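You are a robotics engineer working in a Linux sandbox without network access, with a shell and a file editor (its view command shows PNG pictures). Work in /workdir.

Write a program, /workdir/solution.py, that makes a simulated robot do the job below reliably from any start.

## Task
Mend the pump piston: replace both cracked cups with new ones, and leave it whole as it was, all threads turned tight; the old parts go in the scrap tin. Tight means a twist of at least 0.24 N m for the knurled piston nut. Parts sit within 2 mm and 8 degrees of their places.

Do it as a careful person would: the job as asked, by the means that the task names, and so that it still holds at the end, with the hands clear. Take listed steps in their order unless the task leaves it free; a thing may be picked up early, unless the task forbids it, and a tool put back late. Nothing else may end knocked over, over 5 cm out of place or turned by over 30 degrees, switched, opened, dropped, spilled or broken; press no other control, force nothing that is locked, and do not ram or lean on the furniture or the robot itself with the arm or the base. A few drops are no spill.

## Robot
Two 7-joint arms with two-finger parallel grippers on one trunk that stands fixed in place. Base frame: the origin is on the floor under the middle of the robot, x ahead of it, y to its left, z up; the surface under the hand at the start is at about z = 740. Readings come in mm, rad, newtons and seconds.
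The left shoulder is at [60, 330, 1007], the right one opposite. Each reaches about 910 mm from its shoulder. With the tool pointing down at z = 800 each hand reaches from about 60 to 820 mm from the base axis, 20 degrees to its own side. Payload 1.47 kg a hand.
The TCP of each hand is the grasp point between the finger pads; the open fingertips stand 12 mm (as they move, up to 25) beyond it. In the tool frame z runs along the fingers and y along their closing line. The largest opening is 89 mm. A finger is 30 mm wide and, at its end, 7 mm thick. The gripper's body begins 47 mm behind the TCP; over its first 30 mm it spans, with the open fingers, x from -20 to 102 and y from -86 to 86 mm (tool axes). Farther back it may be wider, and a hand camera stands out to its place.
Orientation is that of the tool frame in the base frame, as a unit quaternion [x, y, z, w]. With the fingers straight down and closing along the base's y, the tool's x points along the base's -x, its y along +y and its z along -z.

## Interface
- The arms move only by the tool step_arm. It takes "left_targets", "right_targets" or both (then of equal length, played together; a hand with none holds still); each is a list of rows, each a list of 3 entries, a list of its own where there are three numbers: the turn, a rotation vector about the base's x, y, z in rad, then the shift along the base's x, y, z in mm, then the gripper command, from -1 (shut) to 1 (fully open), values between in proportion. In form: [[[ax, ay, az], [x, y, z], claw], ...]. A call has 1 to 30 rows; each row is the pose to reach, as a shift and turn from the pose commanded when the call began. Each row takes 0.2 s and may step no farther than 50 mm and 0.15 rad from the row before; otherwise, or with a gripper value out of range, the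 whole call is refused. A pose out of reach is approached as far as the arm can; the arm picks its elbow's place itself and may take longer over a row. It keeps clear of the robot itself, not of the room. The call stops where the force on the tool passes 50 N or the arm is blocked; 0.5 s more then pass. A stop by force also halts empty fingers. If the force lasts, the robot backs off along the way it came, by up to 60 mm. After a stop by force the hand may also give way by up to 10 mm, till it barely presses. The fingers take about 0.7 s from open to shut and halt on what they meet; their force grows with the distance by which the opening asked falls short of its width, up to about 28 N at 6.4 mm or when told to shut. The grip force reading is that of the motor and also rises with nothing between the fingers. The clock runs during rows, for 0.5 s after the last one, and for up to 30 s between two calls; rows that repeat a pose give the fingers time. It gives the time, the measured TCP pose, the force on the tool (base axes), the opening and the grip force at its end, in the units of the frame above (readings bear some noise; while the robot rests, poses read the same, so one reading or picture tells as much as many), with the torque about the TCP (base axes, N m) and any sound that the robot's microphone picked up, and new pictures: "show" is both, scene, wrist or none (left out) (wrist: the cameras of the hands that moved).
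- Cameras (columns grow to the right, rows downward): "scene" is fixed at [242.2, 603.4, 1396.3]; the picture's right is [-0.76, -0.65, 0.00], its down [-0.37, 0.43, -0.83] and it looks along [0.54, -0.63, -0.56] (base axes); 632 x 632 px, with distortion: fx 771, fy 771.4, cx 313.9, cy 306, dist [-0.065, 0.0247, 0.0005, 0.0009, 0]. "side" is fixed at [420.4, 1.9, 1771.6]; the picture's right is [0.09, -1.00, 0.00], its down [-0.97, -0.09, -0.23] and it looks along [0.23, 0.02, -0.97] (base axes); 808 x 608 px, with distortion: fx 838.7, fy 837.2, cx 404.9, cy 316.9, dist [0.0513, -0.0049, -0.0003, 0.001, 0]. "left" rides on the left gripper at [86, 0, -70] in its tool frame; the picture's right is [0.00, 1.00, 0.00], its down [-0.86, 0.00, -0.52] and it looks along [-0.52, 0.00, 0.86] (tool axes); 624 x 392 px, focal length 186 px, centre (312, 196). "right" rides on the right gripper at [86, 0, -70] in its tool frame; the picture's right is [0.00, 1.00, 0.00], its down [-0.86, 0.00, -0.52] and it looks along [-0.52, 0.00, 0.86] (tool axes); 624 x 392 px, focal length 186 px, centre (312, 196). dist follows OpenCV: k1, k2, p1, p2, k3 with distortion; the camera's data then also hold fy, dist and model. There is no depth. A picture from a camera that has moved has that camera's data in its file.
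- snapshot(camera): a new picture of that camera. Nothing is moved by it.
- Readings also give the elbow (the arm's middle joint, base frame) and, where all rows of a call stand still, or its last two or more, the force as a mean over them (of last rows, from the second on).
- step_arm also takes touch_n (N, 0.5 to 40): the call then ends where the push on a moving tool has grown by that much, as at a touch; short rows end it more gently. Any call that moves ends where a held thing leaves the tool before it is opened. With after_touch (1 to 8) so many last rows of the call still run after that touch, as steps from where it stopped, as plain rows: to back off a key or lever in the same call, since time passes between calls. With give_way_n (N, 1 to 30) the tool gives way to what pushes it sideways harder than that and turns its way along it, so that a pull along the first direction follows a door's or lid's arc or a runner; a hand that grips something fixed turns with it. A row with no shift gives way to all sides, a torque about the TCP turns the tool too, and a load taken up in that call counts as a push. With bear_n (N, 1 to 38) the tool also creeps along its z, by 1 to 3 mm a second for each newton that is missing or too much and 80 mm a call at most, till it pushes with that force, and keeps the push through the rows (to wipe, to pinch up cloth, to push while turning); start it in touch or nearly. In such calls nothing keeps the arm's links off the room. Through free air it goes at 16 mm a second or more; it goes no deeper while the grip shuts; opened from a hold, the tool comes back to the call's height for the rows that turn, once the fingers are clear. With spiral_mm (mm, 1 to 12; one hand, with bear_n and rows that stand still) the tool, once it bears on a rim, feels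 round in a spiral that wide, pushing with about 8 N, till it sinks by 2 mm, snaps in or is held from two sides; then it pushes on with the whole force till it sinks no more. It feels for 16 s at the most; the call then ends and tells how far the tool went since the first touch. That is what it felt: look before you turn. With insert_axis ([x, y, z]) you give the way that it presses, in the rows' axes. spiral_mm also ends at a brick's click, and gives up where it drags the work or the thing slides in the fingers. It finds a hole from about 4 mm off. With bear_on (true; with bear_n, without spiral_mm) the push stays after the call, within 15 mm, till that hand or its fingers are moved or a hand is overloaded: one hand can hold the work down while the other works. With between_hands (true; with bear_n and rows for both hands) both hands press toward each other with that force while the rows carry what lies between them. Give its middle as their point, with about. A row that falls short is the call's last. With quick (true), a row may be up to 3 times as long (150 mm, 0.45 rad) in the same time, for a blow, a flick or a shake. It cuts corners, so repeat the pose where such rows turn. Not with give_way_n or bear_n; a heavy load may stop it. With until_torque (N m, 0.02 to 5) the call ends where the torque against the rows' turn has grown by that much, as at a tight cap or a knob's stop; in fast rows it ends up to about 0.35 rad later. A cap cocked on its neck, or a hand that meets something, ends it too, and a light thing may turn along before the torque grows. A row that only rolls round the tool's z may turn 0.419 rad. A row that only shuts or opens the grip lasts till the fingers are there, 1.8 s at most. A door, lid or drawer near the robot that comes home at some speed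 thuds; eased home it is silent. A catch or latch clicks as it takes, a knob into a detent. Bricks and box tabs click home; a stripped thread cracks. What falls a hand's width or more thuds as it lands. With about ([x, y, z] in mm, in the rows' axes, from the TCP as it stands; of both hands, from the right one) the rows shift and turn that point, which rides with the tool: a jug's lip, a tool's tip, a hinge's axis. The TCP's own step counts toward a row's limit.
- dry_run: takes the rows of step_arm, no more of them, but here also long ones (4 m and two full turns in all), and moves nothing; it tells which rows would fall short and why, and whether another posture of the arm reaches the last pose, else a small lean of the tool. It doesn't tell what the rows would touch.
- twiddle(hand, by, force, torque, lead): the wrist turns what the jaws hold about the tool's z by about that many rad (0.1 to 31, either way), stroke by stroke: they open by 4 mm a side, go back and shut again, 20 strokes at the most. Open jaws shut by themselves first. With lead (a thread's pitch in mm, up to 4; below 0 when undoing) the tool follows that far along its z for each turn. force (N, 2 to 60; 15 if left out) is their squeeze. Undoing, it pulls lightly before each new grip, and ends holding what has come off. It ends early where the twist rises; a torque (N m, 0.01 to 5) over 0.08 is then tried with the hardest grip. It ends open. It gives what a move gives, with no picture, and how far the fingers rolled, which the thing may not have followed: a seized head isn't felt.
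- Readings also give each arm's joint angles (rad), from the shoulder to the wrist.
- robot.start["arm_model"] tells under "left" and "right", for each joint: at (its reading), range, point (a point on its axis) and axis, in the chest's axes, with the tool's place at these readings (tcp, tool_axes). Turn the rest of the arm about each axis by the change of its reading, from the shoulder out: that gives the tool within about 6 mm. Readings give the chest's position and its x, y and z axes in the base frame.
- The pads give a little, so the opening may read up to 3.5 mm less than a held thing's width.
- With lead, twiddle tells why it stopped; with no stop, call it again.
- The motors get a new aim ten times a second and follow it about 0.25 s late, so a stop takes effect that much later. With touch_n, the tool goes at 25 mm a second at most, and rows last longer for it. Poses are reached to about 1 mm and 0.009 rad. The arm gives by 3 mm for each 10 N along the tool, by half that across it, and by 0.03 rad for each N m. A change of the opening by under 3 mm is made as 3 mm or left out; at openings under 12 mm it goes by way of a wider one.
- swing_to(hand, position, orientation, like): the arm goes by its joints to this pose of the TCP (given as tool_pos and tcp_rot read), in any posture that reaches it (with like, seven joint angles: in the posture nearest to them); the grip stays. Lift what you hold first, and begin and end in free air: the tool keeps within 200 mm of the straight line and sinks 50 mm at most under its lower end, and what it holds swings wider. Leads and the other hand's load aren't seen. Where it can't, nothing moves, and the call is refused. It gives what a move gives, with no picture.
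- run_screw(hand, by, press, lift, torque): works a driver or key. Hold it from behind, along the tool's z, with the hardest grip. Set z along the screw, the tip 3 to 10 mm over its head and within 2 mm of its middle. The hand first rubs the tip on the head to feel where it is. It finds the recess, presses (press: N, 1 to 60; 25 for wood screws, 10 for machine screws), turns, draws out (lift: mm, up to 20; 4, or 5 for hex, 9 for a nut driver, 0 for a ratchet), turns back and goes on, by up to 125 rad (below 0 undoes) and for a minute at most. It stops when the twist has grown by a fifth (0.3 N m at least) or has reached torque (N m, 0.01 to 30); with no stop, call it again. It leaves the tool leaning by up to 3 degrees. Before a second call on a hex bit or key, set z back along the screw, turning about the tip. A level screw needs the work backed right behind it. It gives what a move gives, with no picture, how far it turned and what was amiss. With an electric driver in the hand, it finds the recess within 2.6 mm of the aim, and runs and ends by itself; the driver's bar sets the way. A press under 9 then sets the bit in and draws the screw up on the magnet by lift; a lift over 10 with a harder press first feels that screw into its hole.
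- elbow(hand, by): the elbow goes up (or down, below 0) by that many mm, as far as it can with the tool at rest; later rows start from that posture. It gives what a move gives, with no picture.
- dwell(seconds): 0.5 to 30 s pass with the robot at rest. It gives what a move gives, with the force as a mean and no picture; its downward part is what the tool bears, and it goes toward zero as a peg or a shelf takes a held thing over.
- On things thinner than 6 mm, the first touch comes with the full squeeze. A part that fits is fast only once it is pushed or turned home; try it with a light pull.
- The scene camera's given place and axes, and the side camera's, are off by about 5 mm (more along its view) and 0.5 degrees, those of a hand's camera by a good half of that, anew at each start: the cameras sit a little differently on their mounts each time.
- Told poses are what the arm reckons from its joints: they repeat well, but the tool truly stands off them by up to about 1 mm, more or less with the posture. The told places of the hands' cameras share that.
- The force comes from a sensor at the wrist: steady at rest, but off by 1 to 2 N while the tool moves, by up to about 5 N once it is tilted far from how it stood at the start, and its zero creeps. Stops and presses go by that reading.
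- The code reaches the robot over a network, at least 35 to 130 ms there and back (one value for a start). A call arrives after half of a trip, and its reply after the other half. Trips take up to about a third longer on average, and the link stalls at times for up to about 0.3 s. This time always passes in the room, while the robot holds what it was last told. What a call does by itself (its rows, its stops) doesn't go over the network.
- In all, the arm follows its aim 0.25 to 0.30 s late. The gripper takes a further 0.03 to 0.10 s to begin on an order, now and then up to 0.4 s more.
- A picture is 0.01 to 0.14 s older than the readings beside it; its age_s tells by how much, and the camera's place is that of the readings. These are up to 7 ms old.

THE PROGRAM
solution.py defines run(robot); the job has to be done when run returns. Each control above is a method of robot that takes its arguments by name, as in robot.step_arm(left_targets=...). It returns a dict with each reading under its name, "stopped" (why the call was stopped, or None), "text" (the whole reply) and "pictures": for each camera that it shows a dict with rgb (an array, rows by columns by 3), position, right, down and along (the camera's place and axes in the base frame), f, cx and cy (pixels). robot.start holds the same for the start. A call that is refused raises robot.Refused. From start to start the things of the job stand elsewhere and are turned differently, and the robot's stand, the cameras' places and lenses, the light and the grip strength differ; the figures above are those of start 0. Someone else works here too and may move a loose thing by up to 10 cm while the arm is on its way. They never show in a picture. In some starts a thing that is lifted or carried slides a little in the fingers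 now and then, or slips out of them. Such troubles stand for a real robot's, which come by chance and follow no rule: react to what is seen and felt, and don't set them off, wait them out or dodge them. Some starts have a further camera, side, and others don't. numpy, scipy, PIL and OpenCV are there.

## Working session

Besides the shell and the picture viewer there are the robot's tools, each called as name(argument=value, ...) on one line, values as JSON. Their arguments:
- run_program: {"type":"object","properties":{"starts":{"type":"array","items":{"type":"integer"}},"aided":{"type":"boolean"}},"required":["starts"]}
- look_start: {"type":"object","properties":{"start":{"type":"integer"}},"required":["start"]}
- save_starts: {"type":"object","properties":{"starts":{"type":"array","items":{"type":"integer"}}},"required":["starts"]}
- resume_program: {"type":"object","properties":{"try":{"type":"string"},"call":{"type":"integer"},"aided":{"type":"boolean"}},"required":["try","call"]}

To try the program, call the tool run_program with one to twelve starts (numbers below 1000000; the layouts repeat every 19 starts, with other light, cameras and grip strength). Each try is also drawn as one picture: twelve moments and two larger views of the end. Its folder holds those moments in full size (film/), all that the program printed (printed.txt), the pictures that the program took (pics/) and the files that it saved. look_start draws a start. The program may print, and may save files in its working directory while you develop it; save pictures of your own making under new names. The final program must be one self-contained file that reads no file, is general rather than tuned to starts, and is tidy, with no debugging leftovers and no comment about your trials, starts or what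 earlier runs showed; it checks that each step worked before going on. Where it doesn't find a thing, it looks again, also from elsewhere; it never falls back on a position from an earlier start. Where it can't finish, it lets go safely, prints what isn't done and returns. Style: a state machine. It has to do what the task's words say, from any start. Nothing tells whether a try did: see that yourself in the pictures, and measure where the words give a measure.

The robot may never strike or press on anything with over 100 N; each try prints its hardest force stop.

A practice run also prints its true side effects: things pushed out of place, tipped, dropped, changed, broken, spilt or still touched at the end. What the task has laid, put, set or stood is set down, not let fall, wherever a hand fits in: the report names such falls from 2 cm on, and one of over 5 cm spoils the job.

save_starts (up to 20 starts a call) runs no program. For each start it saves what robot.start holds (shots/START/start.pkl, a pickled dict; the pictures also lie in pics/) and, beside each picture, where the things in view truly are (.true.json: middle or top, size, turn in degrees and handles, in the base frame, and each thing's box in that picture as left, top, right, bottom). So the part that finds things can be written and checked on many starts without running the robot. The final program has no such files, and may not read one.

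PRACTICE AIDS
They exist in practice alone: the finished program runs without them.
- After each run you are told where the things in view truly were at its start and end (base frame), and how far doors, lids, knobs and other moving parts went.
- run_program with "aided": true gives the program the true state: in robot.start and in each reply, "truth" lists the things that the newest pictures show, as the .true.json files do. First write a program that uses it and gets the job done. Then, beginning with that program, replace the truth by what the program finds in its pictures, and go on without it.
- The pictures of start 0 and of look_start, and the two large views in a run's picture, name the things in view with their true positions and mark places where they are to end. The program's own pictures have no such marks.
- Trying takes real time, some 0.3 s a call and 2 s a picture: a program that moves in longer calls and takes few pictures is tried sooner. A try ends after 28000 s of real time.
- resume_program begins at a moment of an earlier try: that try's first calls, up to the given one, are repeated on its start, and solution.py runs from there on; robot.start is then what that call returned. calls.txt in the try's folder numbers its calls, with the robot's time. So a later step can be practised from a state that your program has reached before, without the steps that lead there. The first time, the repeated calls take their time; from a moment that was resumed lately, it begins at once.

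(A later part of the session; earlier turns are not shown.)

View /tmp/m0.png

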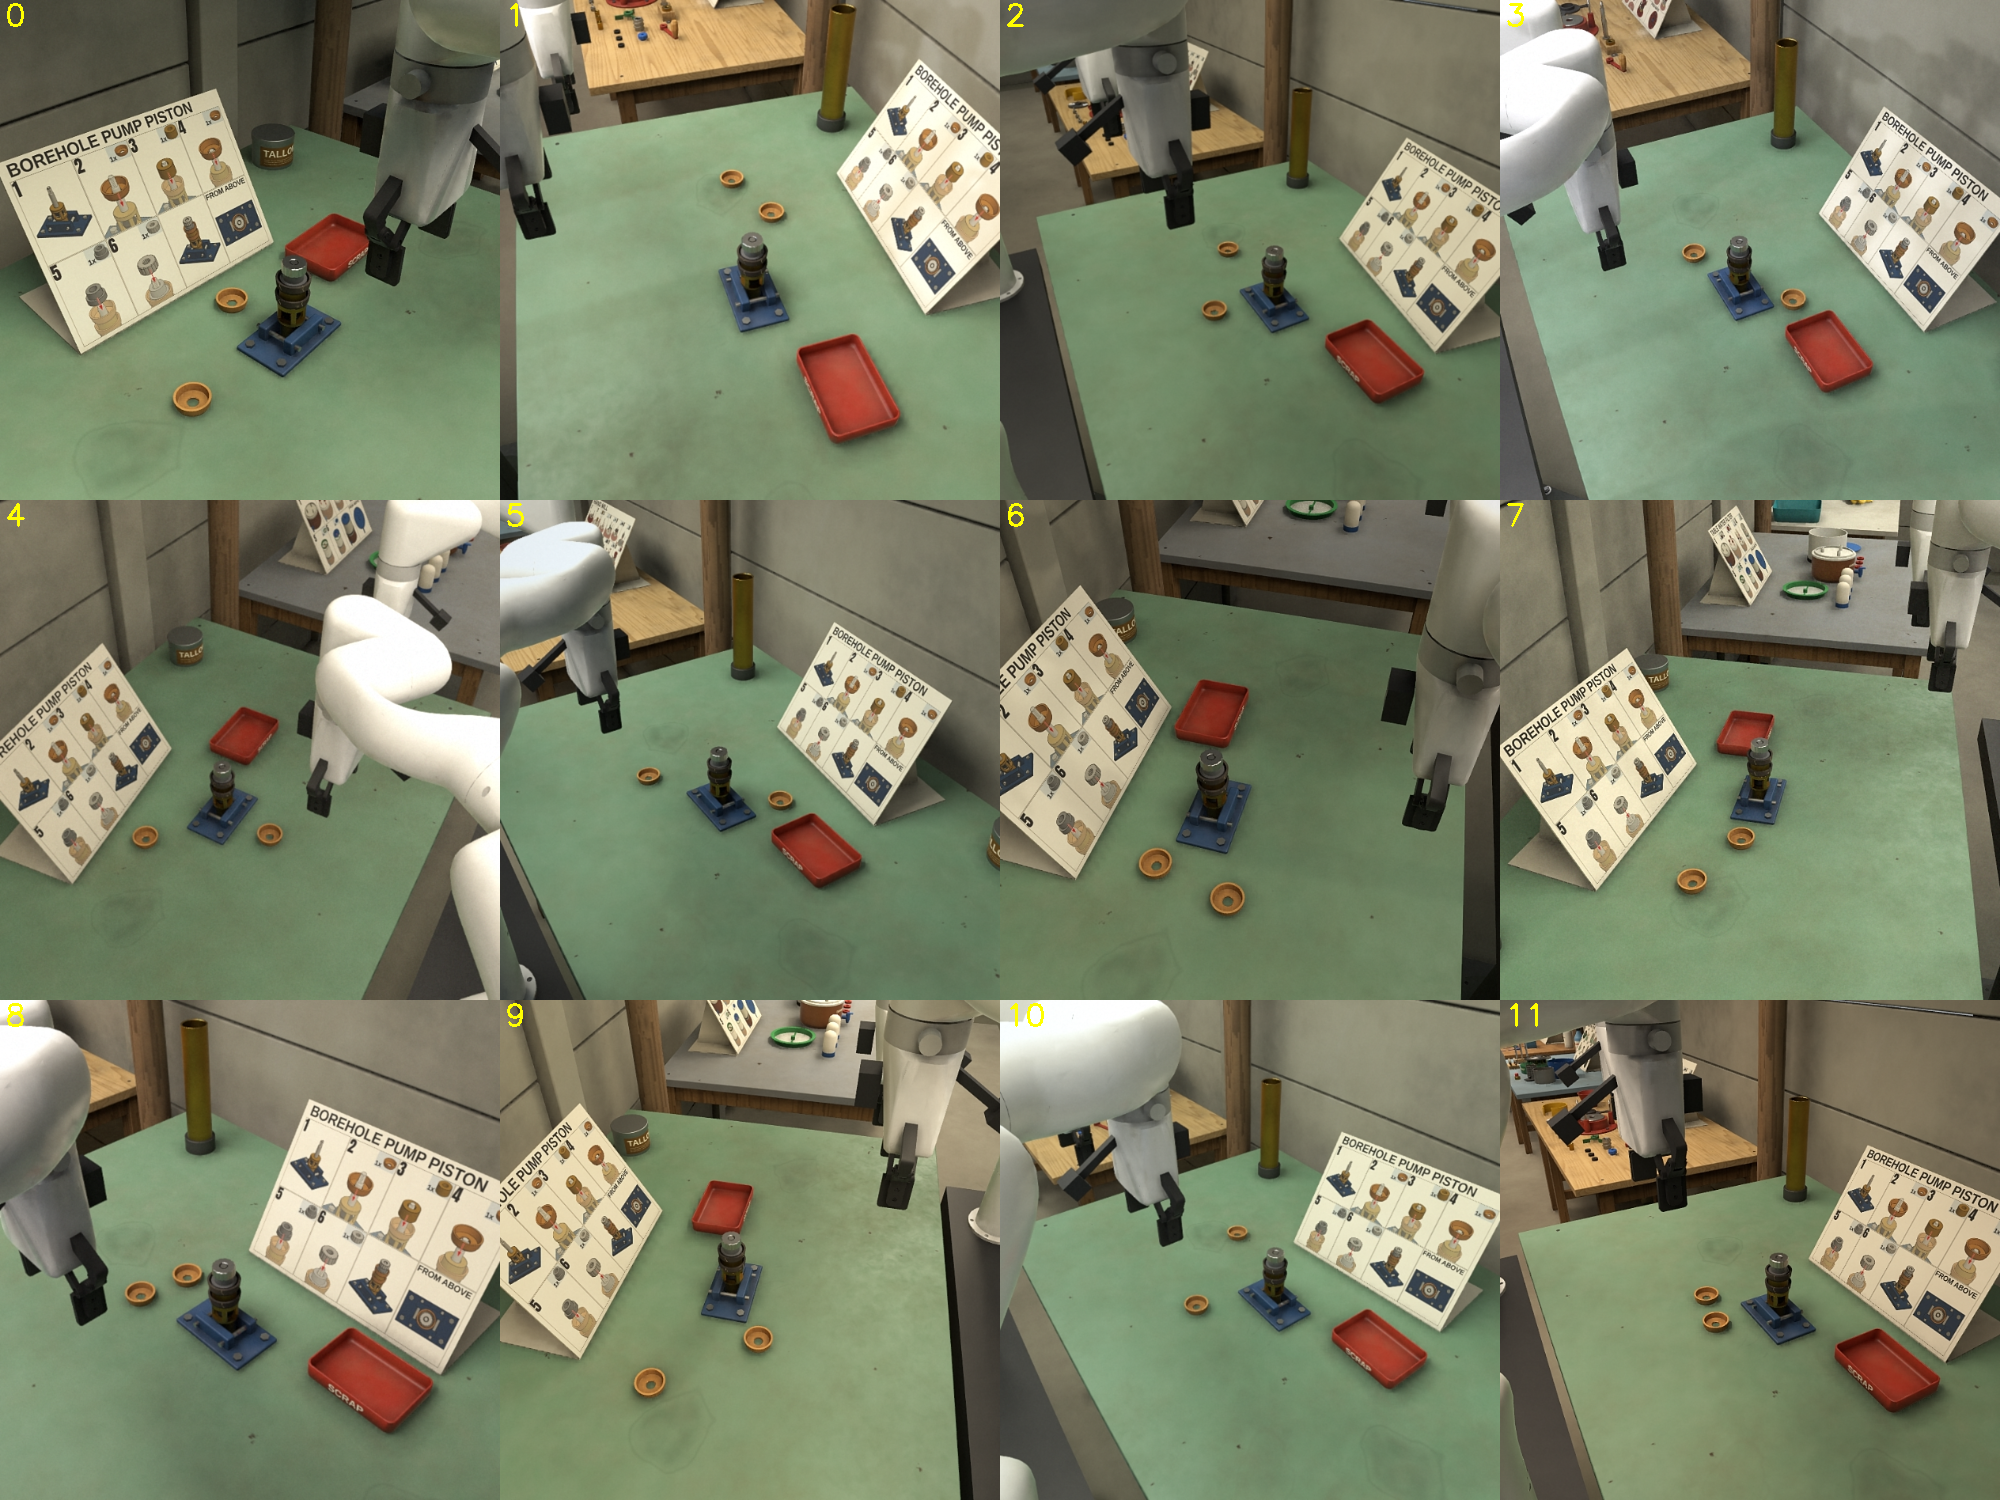

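View /tmp/m1.png

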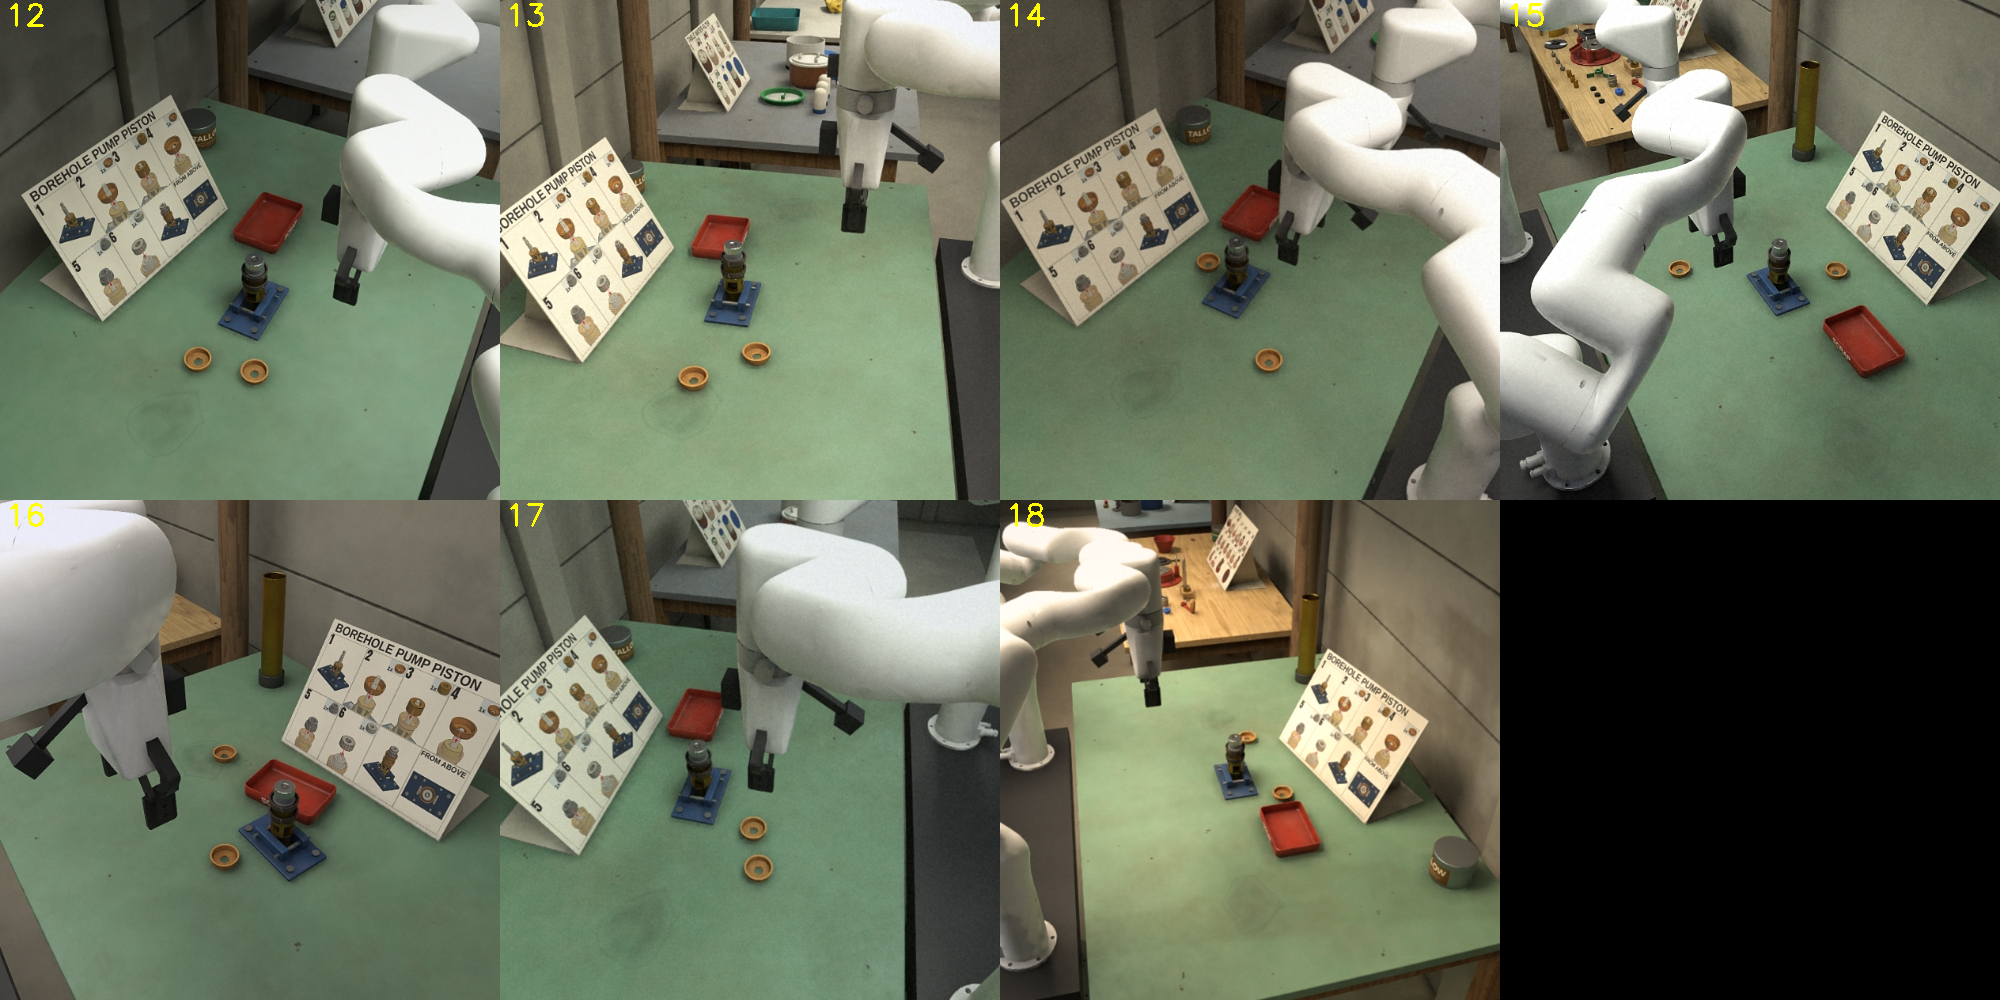

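View /tmp/c.png

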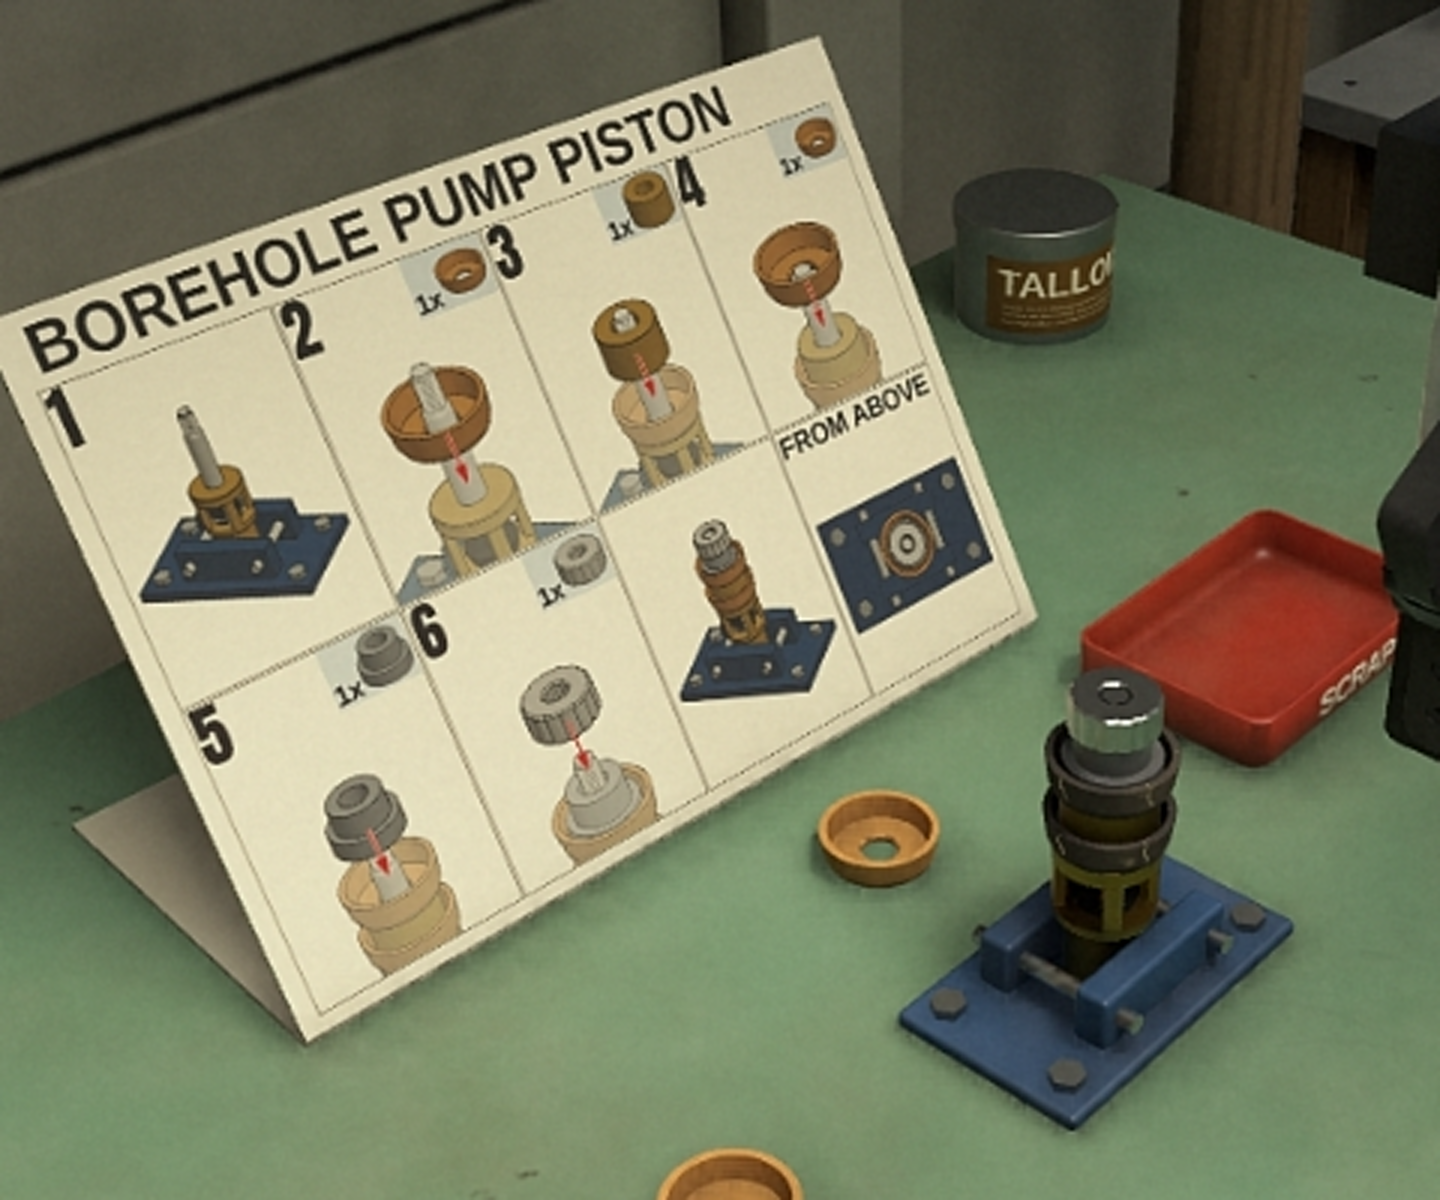

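```bash
cd /workdir; cat > base.py <<'E'
import numpy as np, cv2, pickle
from scipy.spatial.transform import Rotation as Rot
R0=np.diag([-1.,1,-1])
def ori(yaw,tilt=0.):
    return Rot.from_euler('z',yaw,degrees=True).as_matrix()@Rot.from_euler('y',-tilt,degrees=True).as_matrix()@R0
class Arm:
    def __init__(s,robot,h):
        s.r=robot; s.h=h; s.last=robot.start; s.claw=1.
    def pos(s): return np.array(s.last[s.h+'_tool_pos'],float)
    def rot(s): return Rot.from_quat(s.last[s.h+'_tcp_rot']).as_matrix()
    def note(s,r,tag=''):
        s.last=r; h=s.h
        print(f"{tag:14s} t={r['clock']:.1f} p={r[h+'_tool_pos']} q={r[h+'_tcp_rot']} F={r[h+'_ft_force']} T={r[h+'_ft_torque']} gap={r[h+'_finger_gap']} gf={r[h+'_grip_force']} j={r[h+'_joint angles']} stop={r['stopped']}")
        ex=[l for l in r['text'].split('\n') if not l.startswith(('left_','right_','clock','chest'))]
        if ex: print('      ',ex)
        return r
    def go(s,p=None,R=None,claw=None,step=40,hold=0,tag='',**kw):
        p0,Ra=s.pos(),s.rot()
        d=np.zeros(3) if p is None else np.array(p,float)-p0
        w=np.zeros(3) if R is None else Rot.from_matrix(R@Ra.T).as_rotvec()
        return s.by(d,w,claw,step,hold,tag,**kw)
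    def by(s,d,w=(0,0,0),claw=None,step=40,hold=0,tag='',**kw):
        d=np.array(d,float); w=np.array(w,float)
        if claw is not None: s.claw=claw
        n=int(max(1,np.ceil(np.linalg.norm(d)/step),np.ceil(np.linalg.norm(w)/0.14)))
        rows=[[list(map(float,w*k/n)),list(map(float,d*k/n)),float(s.claw)] for k in list(range(1,n+1))+[n]*hold]
        return s.note(s.r.step_arm(**{s.h+'_targets':rows},**kw),tag)
    def snap(s,name,cam=None):
        cam=cam or s.h
        r=s.r.snapshot(camera=cam)
        pickle.dump(r,open(name+'.pkl','wb'))
        return r
def things(r): return r['truth'] if isinstance(r['truth'],list) else r['truth']['things']
E
cat base.py > solution.py; cat >> solution.py <<'E'
def run(robot):
    print(robot.start['truth'])
    P=np.array([600,-10,884.])
    a=Arm(robot,'right')
    for h,sg in(('left',1),('right',-1)):
      for z in (760,900,960):
        for dist in (680,700,710,720,730):
            az=np.radians(-sg*20)
            p=np.array([60+dist*np.cos(az),sg*330+dist*np.sin(az),z])
            r=robot.dry_run(**{h+'_targets':[[[0,0,0],list(map(float,p-np.array(robot.start[h+'_tool_pos']))),1]]})
            print(h,z,dist,{k:v for k,v in r.items() if k!='pictures'})
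    a.go(P+[0,0,100],ori(0),tag='over'); r=a.snap('a0'); print(r.keys()); print(r['text'])
    a.go(P+[0,0,40],ori(0),tag='over'); a.snap('a1')
    a.go(P+[0,0,40],ori(0),claw=-1,hold=3,tag='shut'); a.snap('a2')
    a.go(P+[0,0,40],ori(0),claw=0,hold=3,tag='half'); a.snap('a3')
    a.go(P+[0,0,40],ori(-90),claw=1,tag='over'); a.snap('a4')
    a.go(P+[0,0,40],ori(-180),tag='over'); a.snap('a5')
    a.go(P+[0,0,40],ori(-90),tag='over')
    a.go(P+[0,0,40],ori(0),tag='over')
    a.go(P+[0,0,2],ori(0),tag='over'); a.snap('a6'); a.snap('s0','scene')
    a.go(P+[0,0,40],ori(0),tag='over')
    a.go(P+[-120,0,40],ori(0),tag='over')
    a.go(P+[-100,0,-40],ori(0,30),tag='over'); a.snap('a7')
    a.go(P+[-120,0,40],ori(0),tag='over')
    a.go([477,23,790],ori(0),tag='over'); a.snap('a8')
    for c in (-1,-.5,0,.25,.5,1):
        a.by([0,0,0],claw=c,tag='claw');a.snap(f'c{c}')
        a.by([0,0,0],claw=c,tag='claw')
E
```

```text
(no output)
```

run_program(starts=[2], aided=true)

```text
start 2: the program ran to its end; ended at 49 s after 72 calls; force stops 0; side effects: none; picture: runs/002_start2/film.png
truly, at the start (base frame, mm): new cup middle [477.0, 23.0, 747.0], turned -108.0 degrees; piston spacer middle [600.0, -10.0, 830.0], turned -90.0 degrees; new cup middle [599.0, 219.0, 747.0], turned -17.0 degrees; piston follower middle [600.0, -10.0, 857.0], turned -90.0 degrees; knurled piston nut middle [600.0, -10.0, 876.0], turned -90.0 degrees; cracked cup middle [600.0, -10.0, 822.0], turned -90.0 degrees; cracked cup middle [600.0, -10.0, 849.0], turned -90.0 degrees; scrap top [680.0, -240.0, 744.0], turned -90.0 degrees
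truly, at the end (base frame, mm): new cup middle [477.0, 23.0, 747.0], turned -108.0 degrees; piston spacer middle [600.0, -10.0, 830.0], turned -90.0 degrees; new cup middle [599.0, 219.0, 747.0], turned -17.0 degrees; piston follower middle [600.0, -10.0, 857.0], turned -90.0 degrees; knurled piston nut middle [600.0, -10.0, 876.0], turned -90.0 degrees; cracked cup middle [600.0, -10.0, 822.0], turned -90.0 degrees; cracked cup middle [600.0, -10.0, 849.0], turned -90.0 degrees; scrap top [680.0, -240.0, 744.0], turned -90.0 degrees; scrap tin middle [680.0, -240.0, 755.0], turned -90.0 degrees
379, 0.778, -2.69] stop=None
       ["right joints allow a turn about the tool's z of: [6.109, -1.222]"]
claw           t=40.8 p=[477.3, 23.9, 790.0] q=[0.002, 1.0, 0.0, -0.003] F=[0.4, 0.1, 0.4] T=[-0.01, 0.05, 0.0] gap=21.9 gf=0.1 j=[1.164, 0.559, -0.504, 1.902, 0.379, 0.778, -2.69] stop=None
       ["right joints allow a turn about the tool's z of: [6.109, -1.222]"]
claw           t=41.9 p=[477.3, 23.9, 790.0] q=[0.002, 1.0, 0.0, -0.003] F=[0.6, 0.0, 0.4] T=[0.01, 0.08, 0.0] gap=44.7 gf=0.1 j=[1.164, 0.559, -0.504, 1.902, 0.379, 0.778, -2.69] stop=None
       ["right joints allow a turn about the tool's z of: [6.109, -1.222]"]
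claw           t=42.9 p=[477.3, 23.9, 790.0] q=[0.002, 1.0, 0.0, -0.003] F=[0.6, 0.0, 0.3] T=[0.0, 0.07, 0.0] gap=44.7 gf=0.0 j=[1.164, 0.559, -0.504, 1.902, 0.379, 0.778, -2.69] stop=None
       ["right joints allow a turn about the tool's z of: [6.109, -1.222]"]
claw           t=43.9 p=[477.3, 23.9, 790.0] q=[0.002, 1.0, 0.0, -0.003] F=[0.5, 0.0, 0.4] T=[0.0, 0.07, 0.01] gap=56.1 gf=0.1 j=[1.164, 0.559, -0.504, 1.902, 0.379, 0.778, -2.69] stop=None
       ["right joints allow a turn about the tool's z of: [6.109, -1.222]"]
claw           t=45.0 p=[477.3, 23.9, 790.0] q=[0.002, 1.0, 0.0, -0.003] F=[0.5, -0.1, 0.4] T=[0.01, 0.07, 0.0] gap=56.1 gf=0.1 j=[1.164, 0.559, -0.504, 1.902, 0.379, 0.778, -2.69] stop=None
       ["right joints allow a turn about the tool's z of: [6.109, -1.222]"]
claw           t=46.0 p=[477.2, 23.9, 789.9] q=[0.002, 1.0, 0.0, -0.003] F=[0.4, -0.1, 0.4] T=[0.01, 0.04, 0.0] gap=66.9 gf=0.1 j=[1.164, 0.559, -0.504, 1.902, 0.379, 0.778, -2.69] stop=None
       ["right joints allow a turn about the tool's z of: [6.109, -1.222]"]
claw           t=47.0 p=[477.2, 23.9, 790.0] q=[0.002, 1.0, 0.0, -0.003] F=[0.5, -0.1, 0.4] T=[0.0, 0.06, 0.01] gap=66.9 gf=0.1 j=[1.164, 0.559, -0.504, 1.902, 0.379, 0.778, -2.69] stop=None
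       ["right joints allow a turn about the tool's z of: [6.109, -1.222]"]
claw           t=48.3 p=[477.3, 23.9, 790.0] q=[0.002, 1.0, 0.0, -0.003] F=[0.6, 0.1, 0.5] T=[0.0, 0.08, 0.0] gap=88.8 gf=0.0 j=[1.164, 0.559, -0.504, 1.902, 0.379, 0.778, -2.69] stop=None
       ["right joints allow a turn about the tool's z of: [6.109, -1.222]"]
claw           t=49.3 p=[477.3, 23.9, 790.0] q=[0.002, 1.0, 0.0, -0.003] F=[0.5, 0.0, 0.4] T=[0.0, 0.06, 0.0] gap=88.8 gf=0.1 j=[1.164, 0.559, -0.504, 1.902, 0.379, 0.778, -2.69] stop=None
       ["right joints allow a turn about the tool's z of: [6.109, -1.222]"]
```

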